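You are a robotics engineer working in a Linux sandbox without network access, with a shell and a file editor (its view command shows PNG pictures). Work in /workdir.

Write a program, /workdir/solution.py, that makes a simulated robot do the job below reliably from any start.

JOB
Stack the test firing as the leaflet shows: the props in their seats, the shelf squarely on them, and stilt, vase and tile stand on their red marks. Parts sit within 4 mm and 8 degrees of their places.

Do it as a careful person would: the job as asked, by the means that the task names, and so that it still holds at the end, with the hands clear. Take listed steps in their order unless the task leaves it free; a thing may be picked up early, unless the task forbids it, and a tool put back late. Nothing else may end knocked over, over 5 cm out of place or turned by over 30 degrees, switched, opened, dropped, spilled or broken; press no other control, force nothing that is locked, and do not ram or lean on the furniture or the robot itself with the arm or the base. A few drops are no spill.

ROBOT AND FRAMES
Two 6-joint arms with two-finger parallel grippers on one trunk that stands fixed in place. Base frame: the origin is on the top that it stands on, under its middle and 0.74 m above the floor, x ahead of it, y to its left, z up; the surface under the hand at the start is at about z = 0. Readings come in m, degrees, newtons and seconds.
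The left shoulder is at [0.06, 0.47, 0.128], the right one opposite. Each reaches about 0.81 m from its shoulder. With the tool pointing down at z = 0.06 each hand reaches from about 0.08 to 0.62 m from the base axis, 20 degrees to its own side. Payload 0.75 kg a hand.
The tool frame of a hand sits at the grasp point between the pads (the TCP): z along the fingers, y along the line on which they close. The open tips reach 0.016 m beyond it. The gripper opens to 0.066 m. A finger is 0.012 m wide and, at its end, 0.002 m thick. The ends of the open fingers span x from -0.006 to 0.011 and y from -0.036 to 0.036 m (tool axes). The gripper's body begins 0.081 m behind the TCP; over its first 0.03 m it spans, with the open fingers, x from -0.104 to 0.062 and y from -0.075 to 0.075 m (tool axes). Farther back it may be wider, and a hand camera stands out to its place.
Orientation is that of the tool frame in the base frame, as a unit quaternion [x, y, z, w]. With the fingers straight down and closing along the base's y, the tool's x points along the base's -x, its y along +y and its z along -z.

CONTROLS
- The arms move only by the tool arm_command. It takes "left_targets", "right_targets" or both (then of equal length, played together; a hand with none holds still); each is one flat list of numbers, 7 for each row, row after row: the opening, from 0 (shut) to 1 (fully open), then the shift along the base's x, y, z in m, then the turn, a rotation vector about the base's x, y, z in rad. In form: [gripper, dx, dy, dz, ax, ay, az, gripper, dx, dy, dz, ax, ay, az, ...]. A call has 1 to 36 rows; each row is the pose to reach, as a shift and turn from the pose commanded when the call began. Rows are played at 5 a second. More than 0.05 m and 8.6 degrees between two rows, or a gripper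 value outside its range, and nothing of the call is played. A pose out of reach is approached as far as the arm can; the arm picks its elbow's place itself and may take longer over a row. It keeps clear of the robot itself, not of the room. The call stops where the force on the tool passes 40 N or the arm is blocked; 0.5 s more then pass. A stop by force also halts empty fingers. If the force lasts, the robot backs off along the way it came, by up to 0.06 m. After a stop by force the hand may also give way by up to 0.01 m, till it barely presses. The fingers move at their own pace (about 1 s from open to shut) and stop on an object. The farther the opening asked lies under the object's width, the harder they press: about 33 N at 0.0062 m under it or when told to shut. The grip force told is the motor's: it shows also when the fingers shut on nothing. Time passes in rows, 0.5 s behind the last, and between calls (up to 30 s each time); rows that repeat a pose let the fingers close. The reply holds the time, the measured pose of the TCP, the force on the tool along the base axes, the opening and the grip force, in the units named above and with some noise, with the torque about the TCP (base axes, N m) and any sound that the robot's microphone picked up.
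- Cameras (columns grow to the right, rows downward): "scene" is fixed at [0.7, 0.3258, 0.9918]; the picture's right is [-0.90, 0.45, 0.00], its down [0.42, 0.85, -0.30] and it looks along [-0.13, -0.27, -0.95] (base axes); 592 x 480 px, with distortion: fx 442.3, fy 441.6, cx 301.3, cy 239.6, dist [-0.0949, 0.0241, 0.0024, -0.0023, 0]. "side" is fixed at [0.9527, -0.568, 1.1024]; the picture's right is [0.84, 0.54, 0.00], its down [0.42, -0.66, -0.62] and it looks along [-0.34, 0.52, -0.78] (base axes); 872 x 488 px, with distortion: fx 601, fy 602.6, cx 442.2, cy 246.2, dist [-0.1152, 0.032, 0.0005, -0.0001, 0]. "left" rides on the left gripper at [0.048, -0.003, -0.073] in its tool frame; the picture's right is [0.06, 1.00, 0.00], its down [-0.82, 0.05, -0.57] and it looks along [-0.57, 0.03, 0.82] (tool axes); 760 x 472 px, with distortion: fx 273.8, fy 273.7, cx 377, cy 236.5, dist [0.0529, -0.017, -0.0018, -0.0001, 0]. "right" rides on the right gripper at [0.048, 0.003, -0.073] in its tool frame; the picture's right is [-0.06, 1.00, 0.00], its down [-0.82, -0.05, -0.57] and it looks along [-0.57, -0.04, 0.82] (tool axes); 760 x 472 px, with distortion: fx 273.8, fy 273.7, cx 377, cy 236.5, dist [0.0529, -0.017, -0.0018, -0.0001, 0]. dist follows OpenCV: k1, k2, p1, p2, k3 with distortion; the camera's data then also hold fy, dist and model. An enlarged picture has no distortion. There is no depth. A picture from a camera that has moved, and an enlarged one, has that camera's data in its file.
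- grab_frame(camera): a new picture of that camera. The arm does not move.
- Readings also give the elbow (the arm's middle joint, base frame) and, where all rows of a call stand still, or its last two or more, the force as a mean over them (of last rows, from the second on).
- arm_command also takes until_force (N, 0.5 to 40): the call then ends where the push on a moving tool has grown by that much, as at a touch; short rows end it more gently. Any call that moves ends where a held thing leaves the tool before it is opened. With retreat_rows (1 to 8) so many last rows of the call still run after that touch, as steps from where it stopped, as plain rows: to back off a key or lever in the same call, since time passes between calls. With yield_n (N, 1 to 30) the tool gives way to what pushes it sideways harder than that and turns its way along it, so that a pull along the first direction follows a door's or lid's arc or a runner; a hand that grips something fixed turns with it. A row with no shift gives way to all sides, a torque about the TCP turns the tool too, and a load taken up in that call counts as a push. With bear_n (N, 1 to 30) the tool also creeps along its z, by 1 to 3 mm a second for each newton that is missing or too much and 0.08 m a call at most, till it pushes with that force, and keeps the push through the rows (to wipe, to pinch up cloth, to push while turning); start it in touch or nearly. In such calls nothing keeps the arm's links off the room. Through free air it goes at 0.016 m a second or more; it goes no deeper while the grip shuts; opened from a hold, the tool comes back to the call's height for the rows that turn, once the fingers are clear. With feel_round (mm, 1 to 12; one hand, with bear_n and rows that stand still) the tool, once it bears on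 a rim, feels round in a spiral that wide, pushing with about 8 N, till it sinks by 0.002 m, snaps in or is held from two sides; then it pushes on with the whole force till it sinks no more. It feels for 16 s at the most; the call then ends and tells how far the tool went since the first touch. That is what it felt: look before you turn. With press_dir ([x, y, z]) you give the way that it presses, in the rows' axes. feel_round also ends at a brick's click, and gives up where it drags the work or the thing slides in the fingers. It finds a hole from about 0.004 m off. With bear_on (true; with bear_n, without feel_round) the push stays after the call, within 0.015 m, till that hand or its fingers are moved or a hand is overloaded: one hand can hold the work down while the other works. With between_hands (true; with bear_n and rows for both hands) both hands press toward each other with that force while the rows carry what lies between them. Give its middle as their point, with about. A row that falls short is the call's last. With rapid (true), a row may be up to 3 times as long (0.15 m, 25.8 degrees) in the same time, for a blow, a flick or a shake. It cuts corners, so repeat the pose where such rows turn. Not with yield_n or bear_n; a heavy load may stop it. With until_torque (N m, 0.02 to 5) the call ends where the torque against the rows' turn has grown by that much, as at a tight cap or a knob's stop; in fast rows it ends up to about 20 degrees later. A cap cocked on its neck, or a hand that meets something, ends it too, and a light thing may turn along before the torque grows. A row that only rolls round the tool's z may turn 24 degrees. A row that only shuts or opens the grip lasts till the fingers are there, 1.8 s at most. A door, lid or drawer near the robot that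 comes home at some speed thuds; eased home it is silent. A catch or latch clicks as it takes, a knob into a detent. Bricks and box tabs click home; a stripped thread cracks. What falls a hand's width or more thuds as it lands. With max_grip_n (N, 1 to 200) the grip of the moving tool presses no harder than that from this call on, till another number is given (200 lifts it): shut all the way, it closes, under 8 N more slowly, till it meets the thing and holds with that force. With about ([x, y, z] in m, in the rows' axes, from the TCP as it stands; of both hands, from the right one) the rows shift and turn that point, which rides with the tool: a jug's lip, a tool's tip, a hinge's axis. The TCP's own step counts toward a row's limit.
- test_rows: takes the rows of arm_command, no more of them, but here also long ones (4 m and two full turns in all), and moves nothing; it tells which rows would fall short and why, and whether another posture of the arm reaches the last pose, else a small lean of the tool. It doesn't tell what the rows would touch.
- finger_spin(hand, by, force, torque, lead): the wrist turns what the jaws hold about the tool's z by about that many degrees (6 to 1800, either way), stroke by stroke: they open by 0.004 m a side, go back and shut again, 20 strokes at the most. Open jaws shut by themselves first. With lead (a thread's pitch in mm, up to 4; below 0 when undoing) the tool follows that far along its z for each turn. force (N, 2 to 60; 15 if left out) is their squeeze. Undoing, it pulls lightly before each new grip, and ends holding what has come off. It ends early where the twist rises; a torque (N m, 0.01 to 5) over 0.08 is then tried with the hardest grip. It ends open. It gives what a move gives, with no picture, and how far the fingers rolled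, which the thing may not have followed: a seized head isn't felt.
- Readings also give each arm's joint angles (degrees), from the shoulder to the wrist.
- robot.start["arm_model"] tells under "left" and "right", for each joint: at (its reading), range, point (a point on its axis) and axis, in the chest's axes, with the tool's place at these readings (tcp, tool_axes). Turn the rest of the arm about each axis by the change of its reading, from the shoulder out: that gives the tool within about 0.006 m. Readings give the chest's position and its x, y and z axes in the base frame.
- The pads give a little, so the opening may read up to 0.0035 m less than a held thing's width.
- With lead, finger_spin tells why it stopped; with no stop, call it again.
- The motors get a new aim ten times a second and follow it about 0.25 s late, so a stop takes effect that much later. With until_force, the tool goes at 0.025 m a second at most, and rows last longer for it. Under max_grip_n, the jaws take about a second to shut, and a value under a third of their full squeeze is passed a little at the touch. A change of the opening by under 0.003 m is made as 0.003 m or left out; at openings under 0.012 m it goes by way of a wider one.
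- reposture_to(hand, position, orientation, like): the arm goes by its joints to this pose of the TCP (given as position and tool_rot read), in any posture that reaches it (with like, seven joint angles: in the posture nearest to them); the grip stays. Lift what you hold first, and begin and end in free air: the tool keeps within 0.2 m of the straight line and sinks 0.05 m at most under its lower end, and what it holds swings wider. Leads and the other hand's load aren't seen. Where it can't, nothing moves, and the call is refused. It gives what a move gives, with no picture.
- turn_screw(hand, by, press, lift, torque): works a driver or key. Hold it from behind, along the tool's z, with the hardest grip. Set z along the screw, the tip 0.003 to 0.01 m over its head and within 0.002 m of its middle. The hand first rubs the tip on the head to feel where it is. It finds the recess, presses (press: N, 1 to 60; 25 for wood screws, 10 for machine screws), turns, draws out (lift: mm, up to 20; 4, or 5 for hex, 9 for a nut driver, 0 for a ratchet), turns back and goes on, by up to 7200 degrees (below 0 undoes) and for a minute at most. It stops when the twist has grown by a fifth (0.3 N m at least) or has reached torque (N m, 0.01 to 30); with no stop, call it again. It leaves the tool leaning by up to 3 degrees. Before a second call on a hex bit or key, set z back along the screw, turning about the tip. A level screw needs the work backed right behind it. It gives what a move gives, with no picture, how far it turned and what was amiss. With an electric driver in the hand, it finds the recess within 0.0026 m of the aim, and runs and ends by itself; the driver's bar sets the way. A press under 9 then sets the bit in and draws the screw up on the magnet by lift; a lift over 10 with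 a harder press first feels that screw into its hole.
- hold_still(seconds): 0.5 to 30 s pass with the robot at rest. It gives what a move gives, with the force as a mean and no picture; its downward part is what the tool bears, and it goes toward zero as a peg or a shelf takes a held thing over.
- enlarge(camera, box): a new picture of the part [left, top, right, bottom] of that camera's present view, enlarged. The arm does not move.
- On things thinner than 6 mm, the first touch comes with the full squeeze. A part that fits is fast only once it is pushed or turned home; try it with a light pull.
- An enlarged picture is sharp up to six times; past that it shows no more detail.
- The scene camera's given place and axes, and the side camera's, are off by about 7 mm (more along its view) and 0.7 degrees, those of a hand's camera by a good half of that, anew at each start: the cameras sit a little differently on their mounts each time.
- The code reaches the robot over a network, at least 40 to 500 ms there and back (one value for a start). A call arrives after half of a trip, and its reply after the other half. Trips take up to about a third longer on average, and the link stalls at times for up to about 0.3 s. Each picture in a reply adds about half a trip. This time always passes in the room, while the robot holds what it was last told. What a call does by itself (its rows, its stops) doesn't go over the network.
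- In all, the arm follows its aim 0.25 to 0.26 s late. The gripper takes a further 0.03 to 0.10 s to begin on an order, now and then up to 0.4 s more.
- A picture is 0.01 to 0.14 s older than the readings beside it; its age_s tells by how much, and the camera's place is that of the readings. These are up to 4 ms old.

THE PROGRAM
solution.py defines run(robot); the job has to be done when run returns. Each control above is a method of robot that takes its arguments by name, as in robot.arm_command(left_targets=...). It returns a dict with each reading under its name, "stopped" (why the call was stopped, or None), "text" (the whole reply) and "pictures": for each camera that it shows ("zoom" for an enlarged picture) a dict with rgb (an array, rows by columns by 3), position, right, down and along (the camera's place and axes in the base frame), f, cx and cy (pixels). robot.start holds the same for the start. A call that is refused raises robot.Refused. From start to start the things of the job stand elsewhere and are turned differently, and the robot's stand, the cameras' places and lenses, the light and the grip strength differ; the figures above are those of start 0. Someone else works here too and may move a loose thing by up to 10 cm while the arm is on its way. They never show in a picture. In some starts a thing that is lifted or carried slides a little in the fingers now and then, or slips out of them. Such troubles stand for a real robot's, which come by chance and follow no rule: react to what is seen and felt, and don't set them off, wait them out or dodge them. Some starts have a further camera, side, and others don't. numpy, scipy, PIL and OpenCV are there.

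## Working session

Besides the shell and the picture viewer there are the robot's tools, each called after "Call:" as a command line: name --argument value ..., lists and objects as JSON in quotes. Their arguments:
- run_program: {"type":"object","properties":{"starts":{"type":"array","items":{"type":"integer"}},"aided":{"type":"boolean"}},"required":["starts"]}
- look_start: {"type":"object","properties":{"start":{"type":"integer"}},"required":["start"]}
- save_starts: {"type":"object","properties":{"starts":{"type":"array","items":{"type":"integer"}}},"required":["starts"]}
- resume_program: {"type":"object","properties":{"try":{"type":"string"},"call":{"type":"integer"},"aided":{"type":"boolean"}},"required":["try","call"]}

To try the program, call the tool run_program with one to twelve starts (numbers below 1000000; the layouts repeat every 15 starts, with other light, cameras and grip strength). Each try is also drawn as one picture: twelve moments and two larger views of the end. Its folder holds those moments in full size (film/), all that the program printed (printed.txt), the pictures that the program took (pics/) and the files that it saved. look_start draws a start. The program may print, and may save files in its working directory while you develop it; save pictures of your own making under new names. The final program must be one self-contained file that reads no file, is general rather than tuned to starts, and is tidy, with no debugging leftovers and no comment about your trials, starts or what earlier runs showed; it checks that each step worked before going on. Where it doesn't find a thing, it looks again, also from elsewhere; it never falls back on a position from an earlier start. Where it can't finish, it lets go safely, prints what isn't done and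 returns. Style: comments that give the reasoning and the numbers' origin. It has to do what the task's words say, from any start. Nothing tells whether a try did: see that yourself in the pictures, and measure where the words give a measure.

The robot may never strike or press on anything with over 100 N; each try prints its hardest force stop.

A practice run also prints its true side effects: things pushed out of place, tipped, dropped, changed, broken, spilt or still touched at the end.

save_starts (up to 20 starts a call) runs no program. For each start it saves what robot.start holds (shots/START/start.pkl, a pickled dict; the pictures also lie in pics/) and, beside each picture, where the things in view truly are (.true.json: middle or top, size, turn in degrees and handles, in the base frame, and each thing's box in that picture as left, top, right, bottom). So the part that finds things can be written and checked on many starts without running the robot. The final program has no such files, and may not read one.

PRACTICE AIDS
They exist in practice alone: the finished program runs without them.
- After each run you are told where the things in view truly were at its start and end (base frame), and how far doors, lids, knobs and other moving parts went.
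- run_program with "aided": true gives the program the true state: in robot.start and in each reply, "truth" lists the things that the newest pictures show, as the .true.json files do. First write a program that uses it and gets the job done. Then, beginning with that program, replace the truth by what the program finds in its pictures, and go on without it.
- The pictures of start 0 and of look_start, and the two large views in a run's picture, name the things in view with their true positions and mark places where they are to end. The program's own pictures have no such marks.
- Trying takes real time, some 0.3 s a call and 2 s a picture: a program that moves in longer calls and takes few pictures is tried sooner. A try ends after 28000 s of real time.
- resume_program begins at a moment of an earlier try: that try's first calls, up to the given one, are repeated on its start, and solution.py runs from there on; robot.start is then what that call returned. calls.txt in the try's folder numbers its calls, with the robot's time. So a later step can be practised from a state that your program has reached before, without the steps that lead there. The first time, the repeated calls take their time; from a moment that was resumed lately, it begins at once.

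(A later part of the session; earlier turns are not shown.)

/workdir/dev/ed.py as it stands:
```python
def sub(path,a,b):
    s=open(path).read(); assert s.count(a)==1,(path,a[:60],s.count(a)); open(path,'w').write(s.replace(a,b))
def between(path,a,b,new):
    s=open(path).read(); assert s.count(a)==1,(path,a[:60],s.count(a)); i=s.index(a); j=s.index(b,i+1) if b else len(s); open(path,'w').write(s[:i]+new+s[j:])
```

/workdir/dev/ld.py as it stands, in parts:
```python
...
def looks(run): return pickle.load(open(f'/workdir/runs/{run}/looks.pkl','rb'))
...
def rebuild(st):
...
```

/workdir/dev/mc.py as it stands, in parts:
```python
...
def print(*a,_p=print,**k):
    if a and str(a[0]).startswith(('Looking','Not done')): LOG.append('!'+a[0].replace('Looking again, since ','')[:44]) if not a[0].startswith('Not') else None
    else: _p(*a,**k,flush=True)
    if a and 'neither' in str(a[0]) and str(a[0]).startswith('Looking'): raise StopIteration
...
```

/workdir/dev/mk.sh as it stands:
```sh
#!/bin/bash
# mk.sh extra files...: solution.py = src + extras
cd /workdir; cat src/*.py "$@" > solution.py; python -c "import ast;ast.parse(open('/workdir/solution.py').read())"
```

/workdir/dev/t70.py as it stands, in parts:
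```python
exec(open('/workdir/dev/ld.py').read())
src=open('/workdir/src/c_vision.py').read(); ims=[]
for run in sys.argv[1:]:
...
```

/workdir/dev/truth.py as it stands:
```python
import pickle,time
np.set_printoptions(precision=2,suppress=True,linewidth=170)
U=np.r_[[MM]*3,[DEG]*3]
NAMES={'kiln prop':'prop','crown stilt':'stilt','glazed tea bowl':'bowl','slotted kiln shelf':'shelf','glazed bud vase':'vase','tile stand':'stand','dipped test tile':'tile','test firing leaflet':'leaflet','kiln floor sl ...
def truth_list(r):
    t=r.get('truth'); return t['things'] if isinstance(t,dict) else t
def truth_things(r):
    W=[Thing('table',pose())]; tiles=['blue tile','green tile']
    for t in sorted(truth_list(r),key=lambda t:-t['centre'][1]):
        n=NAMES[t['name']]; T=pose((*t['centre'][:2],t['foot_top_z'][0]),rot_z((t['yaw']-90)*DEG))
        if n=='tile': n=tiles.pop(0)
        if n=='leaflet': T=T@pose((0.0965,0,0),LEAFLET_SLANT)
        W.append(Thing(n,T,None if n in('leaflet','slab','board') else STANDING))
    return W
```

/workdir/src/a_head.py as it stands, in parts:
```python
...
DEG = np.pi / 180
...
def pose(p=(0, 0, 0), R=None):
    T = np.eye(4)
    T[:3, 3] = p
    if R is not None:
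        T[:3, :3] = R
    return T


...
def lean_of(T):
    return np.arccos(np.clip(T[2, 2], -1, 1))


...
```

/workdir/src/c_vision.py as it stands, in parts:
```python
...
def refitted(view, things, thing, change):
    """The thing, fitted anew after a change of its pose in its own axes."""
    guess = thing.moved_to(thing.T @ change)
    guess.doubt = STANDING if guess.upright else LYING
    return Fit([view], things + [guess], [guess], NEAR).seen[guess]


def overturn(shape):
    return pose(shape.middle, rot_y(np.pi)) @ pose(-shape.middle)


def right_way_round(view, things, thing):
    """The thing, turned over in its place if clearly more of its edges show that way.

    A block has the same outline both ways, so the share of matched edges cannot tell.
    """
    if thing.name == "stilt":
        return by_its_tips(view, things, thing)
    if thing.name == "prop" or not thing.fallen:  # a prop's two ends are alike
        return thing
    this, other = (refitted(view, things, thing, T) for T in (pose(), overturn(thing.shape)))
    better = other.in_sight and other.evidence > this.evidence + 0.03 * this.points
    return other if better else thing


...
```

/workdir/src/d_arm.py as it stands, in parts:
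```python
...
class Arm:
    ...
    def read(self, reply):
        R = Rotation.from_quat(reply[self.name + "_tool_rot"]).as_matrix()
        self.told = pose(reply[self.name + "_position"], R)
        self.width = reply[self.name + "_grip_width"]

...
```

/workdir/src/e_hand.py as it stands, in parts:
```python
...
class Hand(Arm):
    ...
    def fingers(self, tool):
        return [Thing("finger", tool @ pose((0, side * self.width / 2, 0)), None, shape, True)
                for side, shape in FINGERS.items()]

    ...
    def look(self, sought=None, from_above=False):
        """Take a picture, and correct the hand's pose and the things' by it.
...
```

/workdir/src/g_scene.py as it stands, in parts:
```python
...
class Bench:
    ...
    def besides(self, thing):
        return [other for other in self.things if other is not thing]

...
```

```bash
cd /workdir; export OMP_NUM_THREADS=1; ls runs | grep -E '^0(4[4-9]|5)' | tr '\n' ' '; cat > dev/t97.py <<'E'
exec(open('/workdir/dev/ld.py').read())
for d in sorted(glob.glob('/workdir/runs/0[345]*_start*')):
    run=os.path.basename(d)
    if not os.path.exists(d+'/looks.pkl') or int(run[:3])<39: continue
    try: L=looks(run)
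    except Exception as e: continue
    for k,st in (L.items() if isinstance(L,dict) else enumerate(L)):
        if not isinstance(st,dict) or st.get('sought') is None: continue
        n,T,_,r=st['things'][st['sought']]
        if n in('prop','stilt') or lean_of(T)<45*DEG: continue
        try:
            h=rebuild(st); s=h.bench.things[st['sought']]; f=h.look(s)
        except Exception as e: print(run,k,n,'err',e); continue
        others=h.bench.besides(s)+h.fingers(h.tool)
        this,other=(refitted(f.view,others,s,T) for T in (pose(),overturn(s.shape)))
        d_=other.evidence-this.evidence
        print(run,k,n,'lean %.0f'%(lean_of(s.T)/DEG),this.points,'%.2f'%this.share,other.points,'%.2f'%other.share,'diff %.1f'%d_,'OLD' if d_>0.03*this.points else '', 'NEW' if d_>0.5*this.points**.5 else '',flush=True)
E
time timeout 500 python dev/t97.py
```

```text
044_start87 044_start88 044_start89 044_start90 044_start91 044_start92 044_start93 044_start94 044_start95 044_start96 044_start97 044_start98 045_start0 045_start1 045_start2 045_start3 045_start4 045_start5 046_start100 046_start101 046_start102 046_start103 046_start104 046_start105 046_start106 046_start107 046_start108 046_start109 046_start110 046_start99 047_start111 047_start112 047_start113 047_start114 047_start115 047_start116 047_start117 047_start118 047_start119 047_start120 047_start121 047_start122 048_start100 048_start103 048_start108 048_start61 048_start62 048_start78 049_start103 049_start108 049_start62 050_start111 050_start112 050_start117 050_start122 050_start67 050_start84 051_start61 052_start123 052_start124 052_start125 052_start126 052_start127 052_start128 052_start129 052_start130 052_start131 052_start132 052_start133 052_start84 039_start67 82 stand lean 90 150 0.60 91 1.00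 diff 30.5 OLD NEW
039_start67 83 stand lean 91 182 0.59 110 0.97 diff 36.0 OLD NEW
039_start67 84 stand lean 90 166 0.47 83 0.96 diff 43.5 OLD NEW
040_start13 101 green tile lean 90 84 0.82 85 0.59 diff -19.5  
040_start13 102 green tile lean 90 94 0.83 95 0.62 diff -19.5  
040_start13 103 green tile lean 89 85 0.73 85 0.32 diff -35.0  
040_start13 110 green tile lean 90 82 0.98 82 0.85 diff -10.0  
040_start13 112 green tile lean 88 96 0.93 96 0.88 diff -5.0  
040_start13 113 green tile lean 88 98 0.98 98 0.86 diff -12.0  
040_start13 114 green tile lean 86 88 1.00 88 0.81 diff -17.0  
040_start4 110 blue tile lean 107 90 1.00 90 0.60 diff -36.0  
040_start4 111 blue tile lean 108 105 0.92 105 0.51 diff -43.0  
040_start4 112 blue tile lean 108 93 0.91 94 0.35 diff -52.5  
040_start4 117 blue tile lean 88 88 0.92 89 0.58 diff -29.5  
040_start4 119 blue tile lean 89 95 0.92 95 0.40 diff -49.0  
040_start4 120 blue tile lean 87 111 1.00 97 0.26 diff -79.0  
040_start4 121 blue tile lean 86 86 0.99 86 0.16 diff -71.0  
040_start6 109 green tile lean 89 102 1.00 100 0.65 diff -36.0  
040_start6 110 green tile lean 90 122 0.81 120 0.59 diff -27.0  
040_start6 111 green tile lean 90 126 0.71 124 0.48 diff -28.0  
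040_start6 115 green tile lean 89 101 1.00 99 0.66 diff -35.0  
040_start6 117 green tile lean 90 70 0.97 70 0.84 diff -9.0  
040_start6 118 green tile lean 90 76 0.88 77 0.82 diff -4.5  
040_start6 119 green tile lean 89 72 0.81 75 0.76 diff -2.5  
040_start8 104 green tile lean 89 88 1.00 87 0.86 diff -12.5  
040_start8 105 green tile lean 90 106 0.88 105 0.86 diff -2.5  
040_start8 106 green tile lean 89 96 0.86 95 0.71 diff -15.5  
041_start12 33 blue tile lean 104 87 0.98 88 0.58 diff -34.5  
041_start12 34 blue tile lean 104 103 0.85 105 0.50 diff -36.0  
041_start12 35 blue tile lean 104 92 0.70 92 0.38 diff -29.0  
041_start12 42 blue tile lean 89 90 1.00 90 0.44 diff -50.0  
041_start12 44 blue tile lean 89 93 1.00 93 0.20 diff -74.0  
041_start12 45 blue tile lean 88 97 0.97 96 0.12 diff -81.5  
041_start12 46 blue tile lean 86 84 1.00 84 0.14 diff -72.0  
041_start12 79 vase lean 100 149 0.67 107 0.10 diff -68.0  
041_start12 80 vase lean 100 181 0.55 126 0.02 diff -68.5  
041_start12 81 vase lean 99 190 0.54 141 0.04 diff -73.5  
041_start2 16 green tile lean 71 77 0.84 77 0.45 diff -30.0  
041_start2 17 green tile lean 69 90 0.92 89 0.34 diff -52.5  
041_start2 18 green tile lean 68 78 0.92 78 0.18 diff -58.0  
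041_start2 47 green tile lean 90 35 0.51 36 0.25 diff -9.5  
041_start2 50 green tile lean 90 42 0.12 40 0.07 diff -1.0  
041_start2 57 green tile lean 91 30 1.00 29 0.62 diff -11.5  
041_start2 58 green tile lean 91 31 0.74 31 0.61 diff -4.0  
041_start2 59 green tile lean 90 25 0.96 26 0.54 diff -10.5  
041_start2 62 green tile lean 90 34 0.59 38 0.24 diff -13.0  
041_start2 65 green tile lean 91 87 0.44 87 0.28 diff -14.0  
041_start2 66 green tile lean 96 89 0.48 90 0.28 diff -18.5  
041_start2 68 green tile lean 91 29 0.17 29 0.00 diff -5.0  
041_start2 69 green tile lean 90 33 0.39 31 0.16 diff -7.0  
041_start2 76 vase lean 101 95 0.97 91 0.19 diff -73.0  
041_start2 77 vase lean 101 110 0.96 108 0.19 diff -85.0  
041_start2 78 vase lean 101 101 0.92 115 0.19 diff -78.0  
041_start2 87 vase lean 101 96 0.90 96 0.26 diff -61.0  
041_start2 89 vase lean 101 95 0.98 91 0.19 diff -74.0  
041_start2 90 vase lean 100 109 0.99 108 0.18 diff -88.5  
041_start2 91 vase lean 100 102 0.92 116 0.21 diff -77.0  
041_start2 117 vase lean 100 102 0.92 101 0.24 diff -69.5  
041_start2 119 vase lean 99 109 0.86 113 0.26 diff -67.0  
041_start2 120 vase lean 100 127 0.85 135 0.26 diff -77.0  
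041_start2 121 vase lean 100 123 0.81 144 0.26 diff -72.5  
041_start2 125 vase lean 101 109 0.85 116 0.25 diff -67.5  
041_start2 127 vase lean 102 96 0.88 98 0.27 diff -59.0  
041_start2 128 vase lean 102 113 0.87 114 0.25 diff -69.5  
041_start2 129 vase lean 101 105 0.71 124 0.24 diff -54.5  
041_start3 24 green tile lean 49 67 0.84 67 0.73 diff -7.0  
041_start3 25 green tile lean 47 79 0.96 79 0.94 diff -2.0  
041_start3 26 green tile lean 47 66 1.00 66 0.92 diff -5.0  
041_start3 49 blue tile lean 87 88 1.00 87 0.47 diff -46.5  
041_start3 50 blue tile lean 86 104 1.00 103 0.49 diff -53.5  
041_start3 51 blue tile lean 86 93 0.99 91 0.34 diff -60.0  
041_start3 93 vase lean 123 158 0.58 113 0.07 diff -61.5  
041_start3 94 vase lean 123 179 0.58 125 0.06 diff -70.0  
041_start3 95 vase lean 123 169 0.56 114 0.05 diff -61.5  
041_start5 11 blue tile lean 89 98 0.99 98 0.65 diff -33.0  
041_start5 12 blue tile lean 89 116 0.97 116 0.62 diff -40.0  
041_start5 13 blue tile lean 89 109 0.93 108 0.64 diff -31.5  
041_start5 17 blue tile lean 90 97 1.00 98 0.52 diff -46.5  
041_start5 19 blue tile lean 89 67 1.00 67 0.46 diff -36.0  
041_start5 20 blue tile lean 89 78 1.00 78 0.19 diff -63.0  
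041_start5 21 blue tile lean 89 65 1.00 65 0.29 diff -46.0  
041_start5 42 green tile lean 87 63 0.67 67 0.40 diff -17.0  
041_start5 44 green tile lean 74 57 0.61 69 0.49 diff -7.0  
041_start5 45 green tile lean 74 66 0.80 81 0.51 diff -19.5  
041_start5 47 green tile lean 77 67 0.42 70 0.41 diff -0.5  
041_start5 48 green tile lean 85 65 0.65 65 0.46 diff -12.0  
041_start5 50 green tile lean 75 71 0.63 71 0.37 diff -19.0  
041_start5 51 green tile lean 78 81 0.54 82 0.35 diff -15.5  
041_start5 53 green tile lean 77 71 0.44 72 0.36 diff -5.5  
041_start5 56 green tile lean 87 59 0.53 69 0.43 diff -6.0  
041_start5 57 green tile lean 79 77 0.70 88 0.36 diff -27.5  
041_start5 59 green tile lean 88 56 0.66 65 0.54 diff -6.5  
041_start5 60 green tile lean 80 78 0.69 90 0.34 diff -29.0  
041_start5 67 vase lean 101 104 0.88 107 0.26 diff -65.5  
041_start5 68 vase lean 101 126 0.83 128 0.23 diff -76.0  
041_start5 69 vase lean 100 122 0.85 140 0.20 diff -85.0  
041_start9 16 green tile lean 89 61 0.95 62 0.81 diff -8.5  
041_start9 17 green tile lean 90 66 0.95 66 0.79 diff -11.0  
041_start9 18 green tile lean 89 56 0.98 56 0.73 diff -14.0  
041_start9 59 green tile lean 113 72 0.72 72 0.78 diff 4.0 OLD 
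041_start9 60 green tile lean 113 81 0.81 81 0.79 diff -2.0  
041_start9 61 green tile lean 112 70 0.91 71 0.72 diff -13.5  
041_start9 65 green tile lean 90 85 0.99 85 0.87 diff -10.0  
041_start9 67 green tile lean 88 86 0.91 86 0.87 diff -3.0  
041_start9 68 green tile lean 88 101 0.96 89 0.84 diff -16.0  
041_start9 69 green tile lean 86 78 1.00 77 0.82 diff -14.5  
041_start9 91 vase lean 101 94 0.90 96 0.27 diff -60.0  
041_start9 92 vase lean 101 112 0.87 112 0.24 diff -70.0  
041_start9 93 vase lean 101 105 0.76 123 0.22 diff -62.0  
041_start9 96 vase lean 101 95 0.89 96 0.25 diff -61.5  
041_start9 97 vase lean 102 111 0.86 112 0.23 diff -70.5  
041_start9 98 vase lean 102 104 0.79 121 0.22 diff -63.5  
042_start84 83 bowl lean 173 98 0.79 196 0.87 diff 45.0 OLD NEW
045_start0 80 vase lean 99 92 0.96 119 0.13 diff -85.5  
045_start0 81 vase lean 99 103 0.93 134 0.18 diff -87.5  
045_start0 82 vase lean 99 90 0.97 151 0.11 diff -100.5  
045_start0 86 vase lean 100 93 0.99 119 0.13 diff -89.0  
045_start0 88 vase lean 102 102 0.88 104 0.27 diff -63.0  
045_start0 89 vase lean 102 125 0.85 125 0.22 diff -78.0  
045_start0 90 vase lean 101 122 0.73 139 0.20 diff -69.5  
045_start1 79 vase lean 99 100 0.98 112 0.21 diff -81.0  
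045_start1 80 vase lean 99 113 0.96 132 0.18 diff -94.5  
045_start1 81 vase lean 99 96 1.00 143 0.18 diff -93.5  
045_start1 85 vase lean 100 92 1.00 110 0.15 diff -84.0  
045_start1 87 vase lean 102 103 0.88 105 0.27 diff -64.0  
045_start1 88 vase lean 102 123 0.82 124 0.23 diff -72.5  
045_start1 89 vase lean 101 118 0.81 138 0.23 diff -74.0  
045_start1 122 blue tile lean 90 82 1.00 81 0.44 diff -45.5  
045_start1 123 blue tile lean 87 96 1.00 96 0.30 diff -67.0  
045_start1 124 blue tile lean 87 116 1.00 117 0.38 diff -72.5  
045_start1 131 blue tile lean 89 81 1.00 81 0.44 diff -45.0  
045_start1 133 blue tile lean 89 95 0.96 95 0.42 diff -51.0  
045_start1 134 blue tile lean 89 111 0.97 112 0.50 diff -52.5  
045_start1 135 blue tile lean 87 100 1.00 85 0.34 diff -63.5  
045_start2 118 green tile lean 90 56 0.70 49 0.39 diff -16.5  
045_start2 119 green tile lean 90 71 0.92 64 0.66 diff -19.5  
045_start2 120 green tile lean 89 44 0.77 35 0.66 diff -6.5  
045_start3 97 vase lean 99 112 0.26 113 0.06 diff -22.5  
045_start3 107 vase lean 99 150 0.27 99 0.16 diff 0.5  
045_start3 117 vase lean 99 161 0.16 110 0.09 diff 10.5 OLD NEW
045_start3 127 vase lean 98 131 0.25 117 0.08 diff -17.0  
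045_start3 137 vase lean 99 149 0.26 100 0.14 diff 0.5  
045_start5 105 green tile lean 90 68 0.03 68 0.07 diff 3.0 OLD 
050_start84 74 stand lean 180 83 0.93 99 0.78 diff -8.0  
050_start84 75 stand lean 180 93 0.87 94 0.86 diff -0.5  
050_start84 78 stand lean 180 83 0.94 95 0.83 diff -5.0  
050_start84 79 stand lean 180 91 0.89 91 0.88 diff -1.0  
050_start84 80 stand lean 180 98 0.83 100 0.78 diff -4.0  
050_start84 84 stand lean 90 86 0.79 103 0.68 diff -6.5  
052_start127 94 stand lean 92 97 0.92 97 0.92 diff 0.0  
052_start127 95 stand lean 92 119 0.82 119 0.79 diff -3.0  
052_start127 96 stand lean 93 107 0.80 107 0.81 diff 1.0  
052_start127 100 stand lean 90 97 0.99 97 0.99 diff 0.0  
052_start127 102 stand lean 89 149 0.58 91 0.98 diff 31.0 OLD NEW
052_start127 105 stand lean 90 69 0.86 66 0.86 diff -0.5  
052_start127 106 stand lean 90 68 0.84 69 0.81 diff -1.5  
052_start127 108 stand lean 90 144 0.87 88 0.91 diff -17.0  
052_start127 109 stand lean 89 168 0.92 102 0.92 diff -27.0  
052_start127 110 stand lean 89 152 0.95 77 0.92 diff -35.5  
real	2m53.085s
user	2m51.774s
sys	0m0.679s
```

```bash
cd /workdir; python - <<'E'
import sys; sys.path.insert(0,'dev')
from ed import *
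sub('src/c_vision.py','''    A block has the same outline both ways, so the share of matched edges cannot tell.
    """''','''    A block has the same outline both ways, so the share of matched edges cannot tell.
    By chance alone, the matches among n points vary by about half the root of n.
    """''')
sub('src/c_vision.py','this.evidence + 0.03 * this.points','this.evidence + 0.7 * np.sqrt(this.points)')
E
dev/mk.sh; awk 'length>100' solution.py; wc solution.py; grep -n -i "open(\|pickle\|truth\|start [0-9]\|trial\|debug" solution.py; cp solution.py bak/final_candidate_2.py
```

```text
  2307  14378 113029 solution.py
```

Call:
run_program --starts '[134,135,136,137,138,139,140,141,142,143,144,145]' --aided false

```text
start 134: the program ran to its end; ended at 782 s after 405 calls; force stops 0; side effects: none; picture: runs/053_start134/film.png
truly, at the start (base frame, m): kiln prop middle [0.54, -0.205, 0.044], turned 90.0 degrees; kiln prop middle [0.528, -0.143, 0.044], turned 90.0 degrees; kiln prop middle [0.54, -0.081, 0.044], turned 90.0 degrees; crown stilt middle [0.54, 0.25, 0.019], turned 90.0 degrees; glazed tea bowl middle [0.54, 0.345, 0.03], turned 90.0 degrees; slotted kiln shelf middle [0.4, 0.325, 0.047], turned 90.0 degrees; glazed bud vase middle [0.385, -0.2, 0.047], turned 90.0 degrees; tile stand middle [0.457, -0.11, 0.021], turned 90.0 degrees; dipped test tile middle [0.37, -0.06, 0.042], turned 90.0 degrees; dipped test tile middle [0.37, -0.12, 0.042], turned 90.0 degrees; test firing leaflet middle [0.193, 0.155, 0.133], turned 88.0 degrees; kiln floor slab middle [0.435, 0.09, 0.027], turned 90.0 degrees; kiln ware board middle [0.455, 0.09, 0.021], turned 90.0 degrees
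truly, at the end (base frame, m): kiln prop middle [0.389, 0.089, 0.07], turned 99.0 degrees; kiln prop middle [0.478, 0.028, 0.07], turned 80.0 degrees; kiln prop middle [0.478, 0.152, 0.07], turned 160.0 degrees; crown stilt middle [0.454, 0.09, 0.049], turned 90.0 degrees; glazed tea bowl middle [0.453, 0.091, 0.074], turned 38.0 degrees; slotted kiln shelf middle [0.435, 0.089, 0.107], turned 90.0 degrees; glazed bud vase middle [0.399, 0.091, 0.147], turned 89.0 degrees; tile stand middle [0.475, 0.089, 0.121], turned 89.0 degrees; dipped test tile middle [0.475, 0.071, 0.142], turned 89.0 degrees; dipped test tile middle [0.476, 0.108, 0.142], turned 89.0 degrees; test firing leaflet middle [0.193, 0.155, 0.133], turned 88.0 degrees

start 135: the program ran to its end; ended at 772 s after 408 calls; force stops 0; side effects: none; picture: runs/053_start135/film.png
truly, at the start (base frame, m): kiln prop middle [0.54, -0.205, 0.044], turned 90.0 degrees; kiln prop middle [0.528, -0.143, 0.044], turned 90.0 degrees; kiln prop middle [0.54, -0.081, 0.044], turned 90.0 degrees; crown stilt middle [0.54, 0.25, 0.019], turned 90.0 degrees; glazed tea bowl middle [0.54, 0.345, 0.03], turned 90.0 degrees; slotted kiln shelf middle [0.4, 0.325, 0.047], turned 90.0 degrees; glazed bud vase middle [0.385, -0.2, 0.047], turned 90.0 degrees; tile stand middle [0.457, -0.11, 0.021], turned 90.0 degrees; dipped test tile middle [0.37, -0.06, 0.042], turned 90.0 degrees; dipped test tile middle [0.37, -0.12, 0.042], turned 90.0 degrees; test firing leaflet middle [0.181, 0.025, 0.133], turned 89.0 degrees; kiln floor slab middle [0.435, 0.09, 0.027], turned 90.0 degrees; kiln ware board middle [0.455, 0.09, 0.021], turned 90.0 degrees
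truly, at the end (base frame, m): kiln prop middle [0.478, 0.029, 0.07], turned 152.0 degrees; kiln prop middle [0.388, 0.09, 0.07], turned 151.0 degrees; kiln prop middle [0.477, 0.152, 0.07], turned 110.0 degrees; crown stilt middle [0.454, 0.089, 0.049], turned -30.0 degrees; glazed tea bowl middle [0.454, 0.089, 0.074], turned 130.0 degrees; slotted kiln shelf middle [0.435, 0.09, 0.107], turned 90.0 degrees; glazed bud vase middle [0.398, 0.091, 0.147], turned -31.0 degrees; tile stand middle [0.475, 0.091, 0.121], turned 90.0 degrees; dipped test tile middle [0.475, 0.073, 0.142], turned 90.0 degrees; dipped test tile middle [0.475, 0.109, 0.142], turned 90.0 degrees
Looking again, since the left camera does not show what was expected.

start 136: the program ran to its end; ended at 740 s after 415 calls; force stops 0; side effects: none; picture: runs/053_start136/film.png
truly, at the start (base frame, m): kiln prop middle [0.54, -0.205, 0.044], turned 90.0 degrees; kiln prop middle [0.528, -0.143, 0.044], turned 90.0 degrees; kiln prop middle [0.54, -0.081, 0.044], turned 90.0 degrees; crown stilt middle [0.54, 0.25, 0.019], turned 90.0 degrees; glazed tea bowl middle [0.54, 0.345, 0.03], turned 90.0 degrees; slotted kiln shelf middle [0.4, 0.325, 0.047], turned 90.0 degrees; glazed bud vase middle [0.385, -0.2, 0.047], turned 90.0 degrees; tile stand middle [0.457, -0.11, 0.021], turned 90.0 degrees; dipped test tile middle [0.37, -0.06, 0.042], turned 90.0 degrees; dipped test tile middle [0.37, -0.12, 0.042], turned 90.0 degrees; test firing leaflet middle [0.19, 0.134, 0.133], turned 88.0 degrees; kiln floor slab middle [0.435, 0.09, 0.027], turned 90.0 degrees; kiln ware board middle [0.455, 0.09, 0.021], turned 90.0 degrees
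truly, at the end (base frame, m): kiln prop middle [0.478, 0.028, 0.07], turned 158.0 degrees; kiln prop middle [0.388, 0.089, 0.07], turned -170.0 degrees; kiln prop middle [0.478, 0.152, 0.07], turned 140.0 degrees; crown stilt middle [0.454, 0.089, 0.049], turned 91.0 degrees; glazed tea bowl middle [0.454, 0.089, 0.074], turned 29.0 degrees; slotted kiln shelf middle [0.436, 0.089, 0.107], turned 90.0 degrees; glazed bud vase middle [0.399, 0.09, 0.147], turned 120.0 degrees; tile stand middle [0.477, 0.09, 0.121], turned 89.0 degrees; dipped test tile middle [0.476, 0.071, 0.142], turned 89.0 degrees; dipped test tile middle [0.477, 0.108, 0.142], turned 89.0 degrees

start 137: the program ran to its end; ended at 877 s after 443 calls; force stops 0; side effects: none; picture: runs/053_start137/film.png
truly, at the start (base frame, m): kiln prop middle [0.54, -0.205, 0.044], turned 90.0 degrees; kiln prop middle [0.528, -0.143, 0.044], turned 90.0 degrees; kiln prop middle [0.54, -0.081, 0.044], turned 90.0 degrees; crown stilt middle [0.54, 0.25, 0.019], turned 90.0 degrees; glazed tea bowl middle [0.54, 0.345, 0.03], turned 90.0 degrees; slotted kiln shelf middle [0.4, 0.325, 0.047], turned 90.0 degrees; glazed bud vase middle [0.385, -0.2, 0.047], turned 90.0 degrees; tile stand middle [0.457, -0.11, 0.021], turned 90.0 degrees; dipped test tile middle [0.37, -0.06, 0.042], turned 90.0 degrees; dipped test tile middle [0.37, -0.12, 0.042], turned 90.0 degrees; test firing leaflet middle [0.167, 0.078, 0.133], turned 93.0 degrees; kiln floor slab middle [0.435, 0.09, 0.027], turned 90.0 degrees; kiln ware board middle [0.455, 0.09, 0.021], turned 90.0 degrees
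truly, at the end (base frame, m): kiln prop middle [0.478, 0.029, 0.07], turned 159.0 degrees; kiln prop middle [0.389, 0.091, 0.07], turned 159.0 degrees; kiln prop middle [0.478, 0.152, 0.07], turned -27.0 degrees; crown stilt middle [0.453, 0.09, 0.049], turned -32.0 degrees; glazed tea bowl middle [0.453, 0.09, 0.074], turned -114.0 degrees; slotted kiln shelf middle [0.435, 0.09, 0.107], turned 90.0 degrees; glazed bud vase middle [0.398, 0.09, 0.147], turned -10.0 degrees; tile stand middle [0.474, 0.091, 0.121], turned 90.0 degrees; dipped test tile middle [0.474, 0.072, 0.142], turned 89.0 degrees; dipped test tile middle [0.474, 0.109, 0.142], turned 90.0 degrees

start 138: the program ran to its end; ended at 941 s after 444 calls; force stops 0; side effects: none; picture: runs/053_start138/film.png
truly, at the start (base frame, m): kiln prop middle [0.54, -0.205, 0.044], turned 90.0 degrees; kiln prop middle [0.528, -0.143, 0.044], turned 90.0 degrees; kiln prop middle [0.54, -0.081, 0.044], turned 90.0 degrees; crown stilt middle [0.54, 0.25, 0.019], turned 90.0 degrees; glazed tea bowl middle [0.54, 0.345, 0.03], turned 90.0 degrees; slotted kiln shelf middle [0.4, 0.325, 0.047], turned 90.0 degrees; glazed bud vase middle [0.385, -0.2, 0.047], turned 90.0 degrees; tile stand middle [0.457, -0.11, 0.021], turned 90.0 degrees; dipped test tile middle [0.37, -0.06, 0.042], turned 90.0 degrees; dipped test tile middle [0.37, -0.12, 0.042], turned 90.0 degrees; kiln floor slab middle [0.435, 0.09, 0.027], turned 90.0 degrees; test firing leaflet middle [0.167, 0.009, 0.133], turned 89.0 degrees; kiln ware board middle [0.455, 0.09, 0.021], turned 90.0 degrees
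truly, at the end (base frame, m): kiln prop middle [0.477, 0.028, 0.07], turned 135.0 degrees; kiln prop middle [0.389, 0.091, 0.07], turned 149.0 degrees; kiln prop middle [0.478, 0.152, 0.07], turned -179.0 degrees; crown stilt middle [0.453, 0.09, 0.049], turned -150.0 degrees; glazed tea bowl middle [0.454, 0.091, 0.074], turned -159.0 degrees; slotted kiln shelf middle [0.436, 0.09, 0.107], turned 90.0 degrees; glazed bud vase middle [0.399, 0.091, 0.147], turned 160.0 degrees; tile stand middle [0.475, 0.09, 0.121], turned 90.0 degrees; dipped test tile middle [0.475, 0.072, 0.142], turned 90.0 degrees; dipped test tile middle [0.475, 0.108, 0.142], turned 90.0 degrees

start 139: the program ran to its end; ended at 846 s after 392 calls; force stops 0; side effects: none; picture: runs/053_start139/film.png
truly, at the start (base frame, m): kiln prop middle [0.54, -0.205, 0.044], turned 90.0 degrees; kiln prop middle [0.528, -0.143, 0.044], turned 90.0 degrees; kiln prop middle [0.54, -0.081, 0.044], turned 90.0 degrees; crown stilt middle [0.54, 0.25, 0.019], turned 90.0 degrees; glazed tea bowl middle [0.54, 0.345, 0.03], turned 90.0 degrees; slotted kiln shelf middle [0.4, 0.325, 0.047], turned 90.0 degrees; glazed bud vase middle [0.385, -0.2, 0.047], turned 90.0 degrees; tile stand middle [0.457, -0.11, 0.021], turned 90.0 degrees; dipped test tile middle [0.37, -0.06, 0.042], turned 90.0 degrees; dipped test tile middle [0.37, -0.12, 0.042], turned 90.0 degrees; test firing leaflet middle [0.181, 0.018, 0.133], turned 94.0 degrees; kiln floor slab middle [0.435, 0.09, 0.027], turned 90.0 degrees; kiln ware board middle [0.455, 0.09, 0.021], turned 90.0 degrees
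truly, at the end (base frame, m): kiln prop middle [0.389, 0.09, 0.07], turned 124.0 degrees; kiln prop middle [0.477, 0.029, 0.07], turned 130.0 degrees; kiln prop middle [0.478, 0.152, 0.07], turned 91.0 degrees; crown stilt middle [0.454, 0.09, 0.049], turned -149.0 degrees; glazed tea bowl middle [0.454, 0.09, 0.074], turned -100.0 degrees; slotted kiln shelf middle [0.436, 0.09, 0.107], turned 90.0 degrees; glazed bud vase middle [0.399, 0.09, 0.147], turned -50.0 degrees; tile stand middle [0.477, 0.091, 0.121], turned 90.0 degrees; dipped test tile middle [0.476, 0.072, 0.142], turned 90.0 degrees; dipped test tile middle [0.477, 0.109, 0.142], turned 90.0 degrees

start 140: the program ran to its end; ended at 938 s after 390 calls; force stops 0; side effects: none; picture: runs/053_start140/film.png
truly, at the start (base frame, m): kiln prop middle [0.54, -0.205, 0.044], turned 90.0 degrees; kiln prop middle [0.528, -0.143, 0.044], turned 90.0 degrees; kiln prop middle [0.54, -0.081, 0.044], turned 90.0 degrees; crown stilt middle [0.54, 0.25, 0.019], turned 90.0 degrees; glazed tea bowl middle [0.54, 0.345, 0.03], turned 90.0 degrees; slotted kiln shelf middle [0.4, 0.325, 0.047], turned 90.0 degrees; glazed bud vase middle [0.385, -0.2, 0.047], turned 90.0 degrees; tile stand middle [0.457, -0.11, 0.021], turned 90.0 degrees; dipped test tile middle [0.37, -0.06, 0.042], turned 90.0 degrees; dipped test tile middle [0.37, -0.12, 0.042], turned 90.0 degrees; test firing leaflet middle [0.168, 0.058, 0.133], turned 87.0 degrees; kiln floor slab middle [0.435, 0.09, 0.027], turned 90.0 degrees; kiln ware board middle [0.455, 0.09, 0.021], turned 90.0 degrees
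truly, at the end (base frame, m): kiln prop middle [0.478, 0.029, 0.07], turned 159.0 degrees; kiln prop middle [0.389, 0.09, 0.07], turned 179.0 degrees; kiln prop middle [0.478, 0.152, 0.07], turned 61.0 degrees; crown stilt middle [0.453, 0.089, 0.049], turned -150.0 degrees; glazed tea bowl middle [0.453, 0.09, 0.074], turned 120.0 degrees; slotted kiln shelf middle [0.436, 0.09, 0.107], turned 90.0 degrees; glazed bud vase middle [0.397, 0.09, 0.147], turned -19.0 degrees; tile stand middle [0.475, 0.091, 0.121], turned 89.0 degrees; dipped test tile middle [0.475, 0.072, 0.142], turned 89.0 degrees; dipped test tile middle [0.475, 0.108, 0.142], turned 90.0 degrees

start 141: the program ran to its end; ended at 770 s after 429 calls; force stops 0; side effects: none; picture: runs/053_start141/film.png
truly, at the start (base frame, m): kiln prop middle [0.54, -0.205, 0.044], turned 90.0 degrees; kiln prop middle [0.528, -0.143, 0.044], turned 90.0 degrees; kiln prop middle [0.54, -0.081, 0.044], turned 90.0 degrees; crown stilt middle [0.54, 0.25, 0.019], turned 90.0 degrees; glazed tea bowl middle [0.54, 0.345, 0.03], turned 90.0 degrees; slotted kiln shelf middle [0.4, 0.325, 0.047], turned 90.0 degrees; glazed bud vase middle [0.385, -0.2, 0.047], turned 90.0 degrees; tile stand middle [0.457, -0.11, 0.021], turned 90.0 degrees; dipped test tile middle [0.37, -0.06, 0.042], turned 90.0 degrees; dipped test tile middle [0.37, -0.12, 0.042], turned 90.0 degrees; test firing leaflet middle [0.174, 0.041, 0.133], turned 85.0 degrees; kiln floor slab middle [0.435, 0.09, 0.027], turned 90.0 degrees; kiln ware board middle [0.455, 0.09, 0.021], turned 90.0 degrees
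truly, at the end (base frame, m): kiln prop middle [0.477, 0.028, 0.07], turned 140.0 degrees; kiln prop middle [0.388, 0.09, 0.07], turned 174.0 degrees; kiln prop middle [0.477, 0.151, 0.07], turned 127.0 degrees; crown stilt middle [0.454, 0.09, 0.049], turned -149.0 degrees; glazed tea bowl middle [0.453, 0.089, 0.074], turned 90.0 degrees; slotted kiln shelf middle [0.436, 0.09, 0.107], turned 90.0 degrees; glazed bud vase middle [0.398, 0.089, 0.147], turned -50.0 degrees; tile stand middle [0.475, 0.09, 0.121], turned 90.0 degrees; dipped test tile middle [0.475, 0.072, 0.142], turned 90.0 degrees; dipped test tile middle [0.475, 0.107, 0.142], turned 90.0 degrees

start 142: the program ran to its end; ended at 808 s after 404 calls; force stops 0; side effects: none; picture: runs/053_start142/film.png
truly, at the start (base frame, m): kiln prop middle [0.54, -0.205, 0.044], turned 90.0 degrees; kiln prop middle [0.528, -0.143, 0.044], turned 90.0 degrees; kiln prop middle [0.54, -0.081, 0.044], turned 90.0 degrees; crown stilt middle [0.54, 0.25, 0.019], turned 90.0 degrees; glazed tea bowl middle [0.54, 0.345, 0.03], turned 90.0 degrees; slotted kiln shelf middle [0.4, 0.325, 0.047], turned 90.0 degrees; glazed bud vase middle [0.385, -0.2, 0.047], turned 90.0 degrees; tile stand middle [0.457, -0.11, 0.021], turned 90.0 degrees; dipped test tile middle [0.37, -0.06, 0.042], turned 90.0 degrees; dipped test tile middle [0.37, -0.12, 0.042], turned 90.0 degrees; test firing leaflet middle [0.188, 0.105, 0.133], turned 90.0 degrees; kiln floor slab middle [0.435, 0.09, 0.027], turned 90.0 degrees; kiln ware board middle [0.455, 0.09, 0.021], turned 90.0 degrees
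truly, at the end (base frame, m): kiln prop middle [0.478, 0.028, 0.07], turned 160.0 degrees; kiln prop middle [0.389, 0.09, 0.07], turned 162.0 degrees; kiln prop middle [0.478, 0.152, 0.07], turned 61.0 degrees; crown stilt middle [0.455, 0.09, 0.049], turned -150.0 degrees; glazed tea bowl middle [0.454, 0.089, 0.074], turned -145.0 degrees; slotted kiln shelf middle [0.436, 0.09, 0.107], turned 90.0 degrees; glazed bud vase middle [0.4, 0.091, 0.147], turned 20.0 degrees; tile stand middle [0.476, 0.092, 0.121], turned 90.0 degrees; dipped test tile middle [0.476, 0.073, 0.142], turned 90.0 degrees; dipped test tile middle [0.476, 0.11, 0.142], turned 90.0 degrees

start 143: the program ran to its end; ended at 770 s after 405 calls; force stops 0; side effects: none; picture: runs/053_start143/film.png
truly, at the start (base frame, m): kiln prop middle [0.54, -0.205, 0.044], turned 90.0 degrees; kiln prop middle [0.528, -0.143, 0.044], turned 90.0 degrees; kiln prop middle [0.54, -0.081, 0.044], turned 90.0 degrees; crown stilt middle [0.54, 0.25, 0.019], turned 90.0 degrees; glazed tea bowl middle [0.54, 0.345, 0.03], turned 90.0 degrees; slotted kiln shelf middle [0.4, 0.325, 0.047], turned 90.0 degrees; glazed bud vase middle [0.385, -0.2, 0.047], turned 90.0 degrees; tile stand middle [0.457, -0.11, 0.021], turned 90.0 degrees; dipped test tile middle [0.37, -0.06, 0.042], turned 90.0 degrees; dipped test tile middle [0.37, -0.12, 0.042], turned 90.0 degrees; test firing leaflet middle [0.164, 0.157, 0.133], turned 91.0 degrees; kiln floor slab middle [0.435, 0.09, 0.027], turned 90.0 degrees; kiln ware board middle [0.455, 0.09, 0.021], turned 90.0 degrees
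truly, at the end (base frame, m): kiln prop middle [0.389, 0.09, 0.07], turned 148.0 degrees; kiln prop middle [0.477, 0.028, 0.07], turned 112.0 degrees; kiln prop middle [0.477, 0.152, 0.07], turned -160.0 degrees; crown stilt middle [0.452, 0.091, 0.049], turned -30.0 degrees; glazed tea bowl middle [0.453, 0.09, 0.074], turned 49.0 degrees; slotted kiln shelf middle [0.436, 0.09, 0.107], turned 90.0 degrees; glazed bud vase middle [0.399, 0.091, 0.147], turned 174.0 degrees; tile stand middle [0.476, 0.091, 0.121], turned 89.0 degrees; dipped test tile middle [0.476, 0.074, 0.142], turned 89.0 degrees; dipped test tile middle [0.477, 0.109, 0.142], turned 89.0 degrees; test firing leaflet middle [0.164, 0.157, 0.133], turned 91.0 degrees

start 144: the program ran to its end; ended at 687 s after 368 calls; force stops 0; side effects: none; picture: runs/053_start144/film.png
truly, at the start (base frame, m): kiln prop middle [0.54, -0.205, 0.044], turned 90.0 degrees; kiln prop middle [0.528, -0.143, 0.044], turned 90.0 degrees; kiln prop middle [0.54, -0.081, 0.044], turned 90.0 degrees; crown stilt middle [0.54, 0.25, 0.019], turned 90.0 degrees; glazed tea bowl middle [0.54, 0.345, 0.03], turned 90.0 degrees; slotted kiln shelf middle [0.4, 0.325, 0.047], turned 90.0 degrees; glazed bud vase middle [0.385, -0.2, 0.047], turned 90.0 degrees; tile stand middle [0.457, -0.11, 0.021], turned 90.0 degrees; dipped test tile middle [0.37, -0.06, 0.042], turned 90.0 degrees; dipped test tile middle [0.37, -0.12, 0.042], turned 90.0 degrees; test firing leaflet middle [0.178, 0.063, 0.133], turned 86.0 degrees; kiln floor slab middle [0.435, 0.09, 0.027], turned 90.0 degrees; kiln ware board middle [0.455, 0.09, 0.021], turned 90.0 degrees
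truly, at the end (base frame, m): kiln prop middle [0.388, 0.091, 0.07], turned 150.0 degrees; kiln prop middle [0.477, 0.028, 0.07], turned 140.0 degrees; kiln prop middle [0.477, 0.152, 0.07], turned 79.0 degrees; crown stilt middle [0.454, 0.089, 0.049], turned 89.0 degrees; glazed tea bowl middle [0.454, 0.089, 0.074], turned -113.0 degrees; slotted kiln shelf middle [0.435, 0.09, 0.107], turned 90.0 degrees; glazed bud vase middle [0.397, 0.09, 0.147], turned 160.0 degrees; tile stand middle [0.475, 0.091, 0.121], turned 89.0 degrees; dipped test tile middle [0.475, 0.073, 0.142], turned 90.0 degrees; dipped test tile middle [0.475, 0.109, 0.142], turned 89.0 degrees

start 145: the program ran to its end; ended at 942 s after 416 calls; force stops 0; side effects: none; picture: runs/053_start145/film.png
truly, at the start (base frame, m): kiln prop middle [0.54, -0.305, 0.044], turned 90.0 degrees; kiln prop middle [0.528, -0.243, 0.044], turned 90.0 degrees; kiln prop middle [0.54, -0.181, 0.044], turned 90.0 degrees; crown stilt middle [0.54, 0.15, 0.019], turned 90.0 degrees; glazed tea bowl middle [0.54, 0.245, 0.03], turned 90.0 degrees; slotted kiln shelf middle [0.4, 0.225, 0.047], turned 90.0 degrees; glazed bud vase middle [0.385, -0.3, 0.047], turned 90.0 degrees; tile stand middle [0.457, -0.21, 0.021], turned 90.0 degrees; dipped test tile middle [0.37, -0.16, 0.042], turned 90.0 degrees; dipped test tile middle [0.37, -0.22, 0.042], turned 90.0 degrees; test firing leaflet middle [0.186, 0.094, 0.133], turned 92.0 degrees; kiln floor slab middle [0.435, -0.01, 0.027], turned 90.0 degrees; kiln ware board middle [0.455, -0.01, 0.021], turned 90.0 degrees
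truly, at the end (base frame, m): kiln prop middle [0.477, -0.072, 0.07], turned -171.0 degrees; kiln prop middle [0.388, -0.01, 0.07], turned 118.0 degrees; kiln prop middle [0.478, 0.051, 0.07], turned 127.0 degrees; crown stilt middle [0.454, -0.011, 0.049], turned 91.0 degrees; glazed tea bowl middle [0.454, -0.011, 0.074], turned 69.0 degrees; slotted kiln shelf middle [0.436, -0.009, 0.107], turned 90.0 degrees; glazed bud vase middle [0.4, -0.009, 0.147], turned -60.0 degrees; tile stand middle [0.476, -0.01, 0.121], turned 89.0 degrees; dipped test tile middle [0.475, -0.028, 0.142], turned 90.0 degrees; dipped test tile middle [0.476, 0.008, 0.142], turned 89.0 degrees
```

View /workdir/runs/053_start135/film.png

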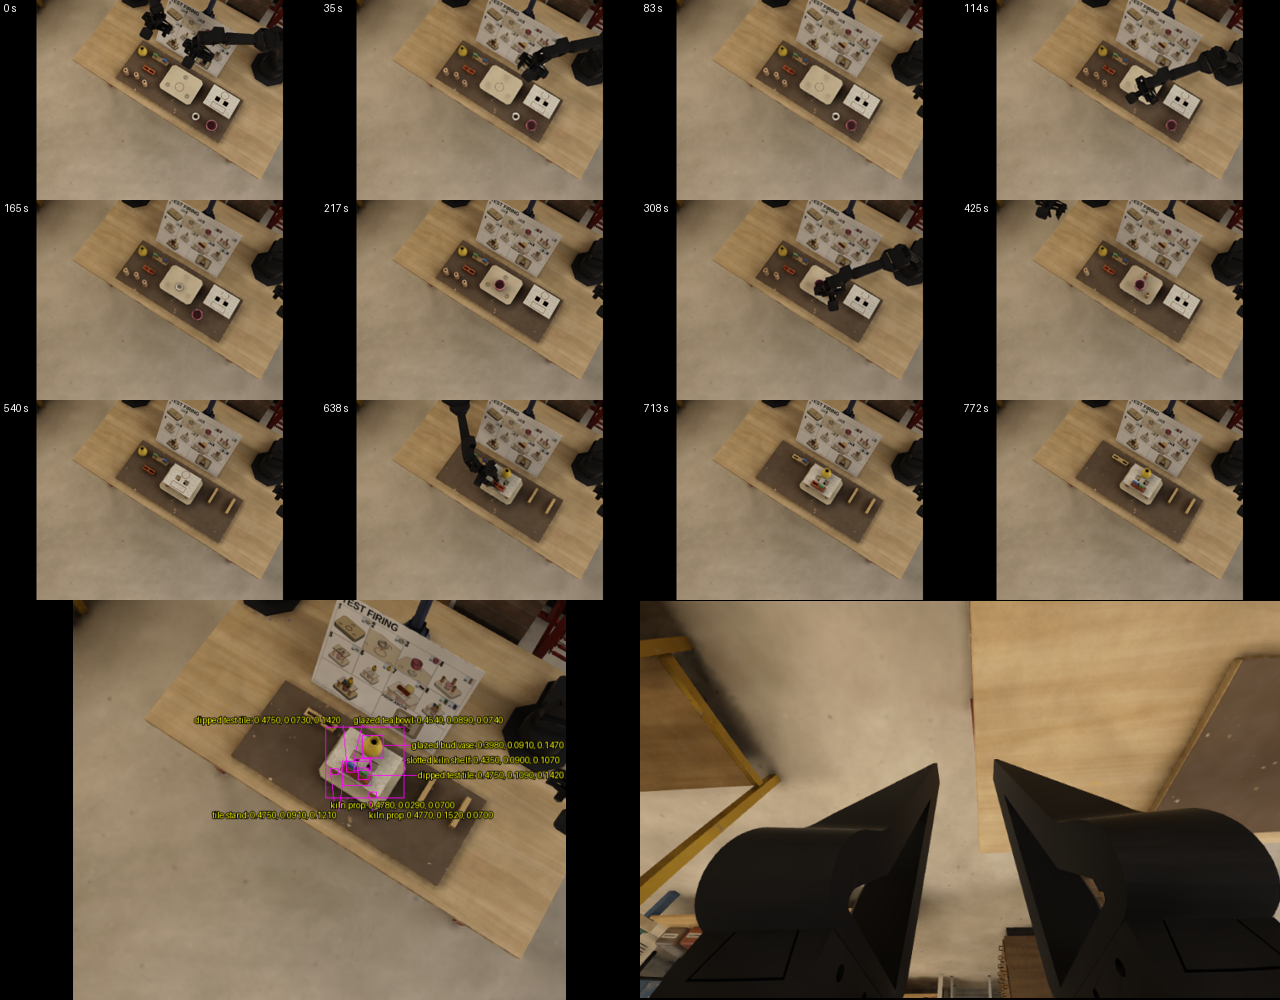

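```bash
cd /workdir; for s in 134 135 136 137 138 139 140 141 142 143 144 145; do echo "$s: $(cat runs/053_start$s/printed.txt | head -5)"; done; ls runs/053_start135 runs/053_start135/film; head -60 runs/053_start135/calls.txt | cut -c1-150
```

```text
134: 
135: Looking again, since the left camera does not show what was expected.
136: 
137: 
138: 
139: 
140: 
141: 
142: 
143: 
144: 
145: 
runs/053_start135:
calls.txt
film
film.png
pics
printed.txt
solution.py

runs/053_start135/film:
00_0s.png
01_35s.png
02_83s.png
03_114s.png
04_165s.png
05_217s.png
06_308s.png
07_425s.png
08_540s.png
09_638s.png
10_713s.png
11_772s.png
1 8.0 s arm_command
2 15.3 s arm_command
3 15.4 s grab_frame
4 17.1 s enlarge
5 17.3 s enlarge
6 17.6 s enlarge
7 21.8 s enlarge
8 22.1 s enlarge
9 22.3 s enlarge
10 22.7 s enlarge
11 22.9 s enlarge
12 24.9 s enlarge
13 25.8 s enlarge
14 27.7 s reposture_to
15 27.9 s enlarge
16 35.1 s arm_command
17 35.2 s grab_frame
18 38.6 s arm_command
19 38.9 s grab_frame
20 41.6 s arm_command
21 41.8 s grab_frame
22 48.2 s arm_command
23 49.1 s reposture_to
24 49.3 s enlarge
25 57.9 s arm_command
26 60.4 s arm_command
27 60.5 s grab_frame
28 66.0 s arm_command
29 66.2 s grab_frame
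30 69.0 s arm_command
31 69.1 s grab_frame
32 77.4 s arm_command
33 78.8 s arm_command
34 82.9 s arm_command
35 90.9 s arm_command
36 92.8 s arm_command
37 92.9 s grab_frame
38 96.0 s arm_command
39 96.1 s grab_frame
40 98.8 s arm_command
41 98.9 s grab_frame
42 101.1 s arm_command
43 103.2 s arm_command
44 103.3 s grab_frame
45 105.9 s arm_command
46 113.9 s arm_command
47 119.8 s arm_command
48 119.9 s grab_frame
49 120.5 s enlarge
50 122.9 s arm_command
51 123.1 s grab_frame
52 123.5 s enlarge
53 126.2 s arm_command
54 126.3 s grab_frame
55 126.9 s enlarge
56 129.4 s arm_command
57 132.3 s arm_command
58 132.4 s grab_frame
59 140.7 s arm_command
60 142.8 s arm_command
```

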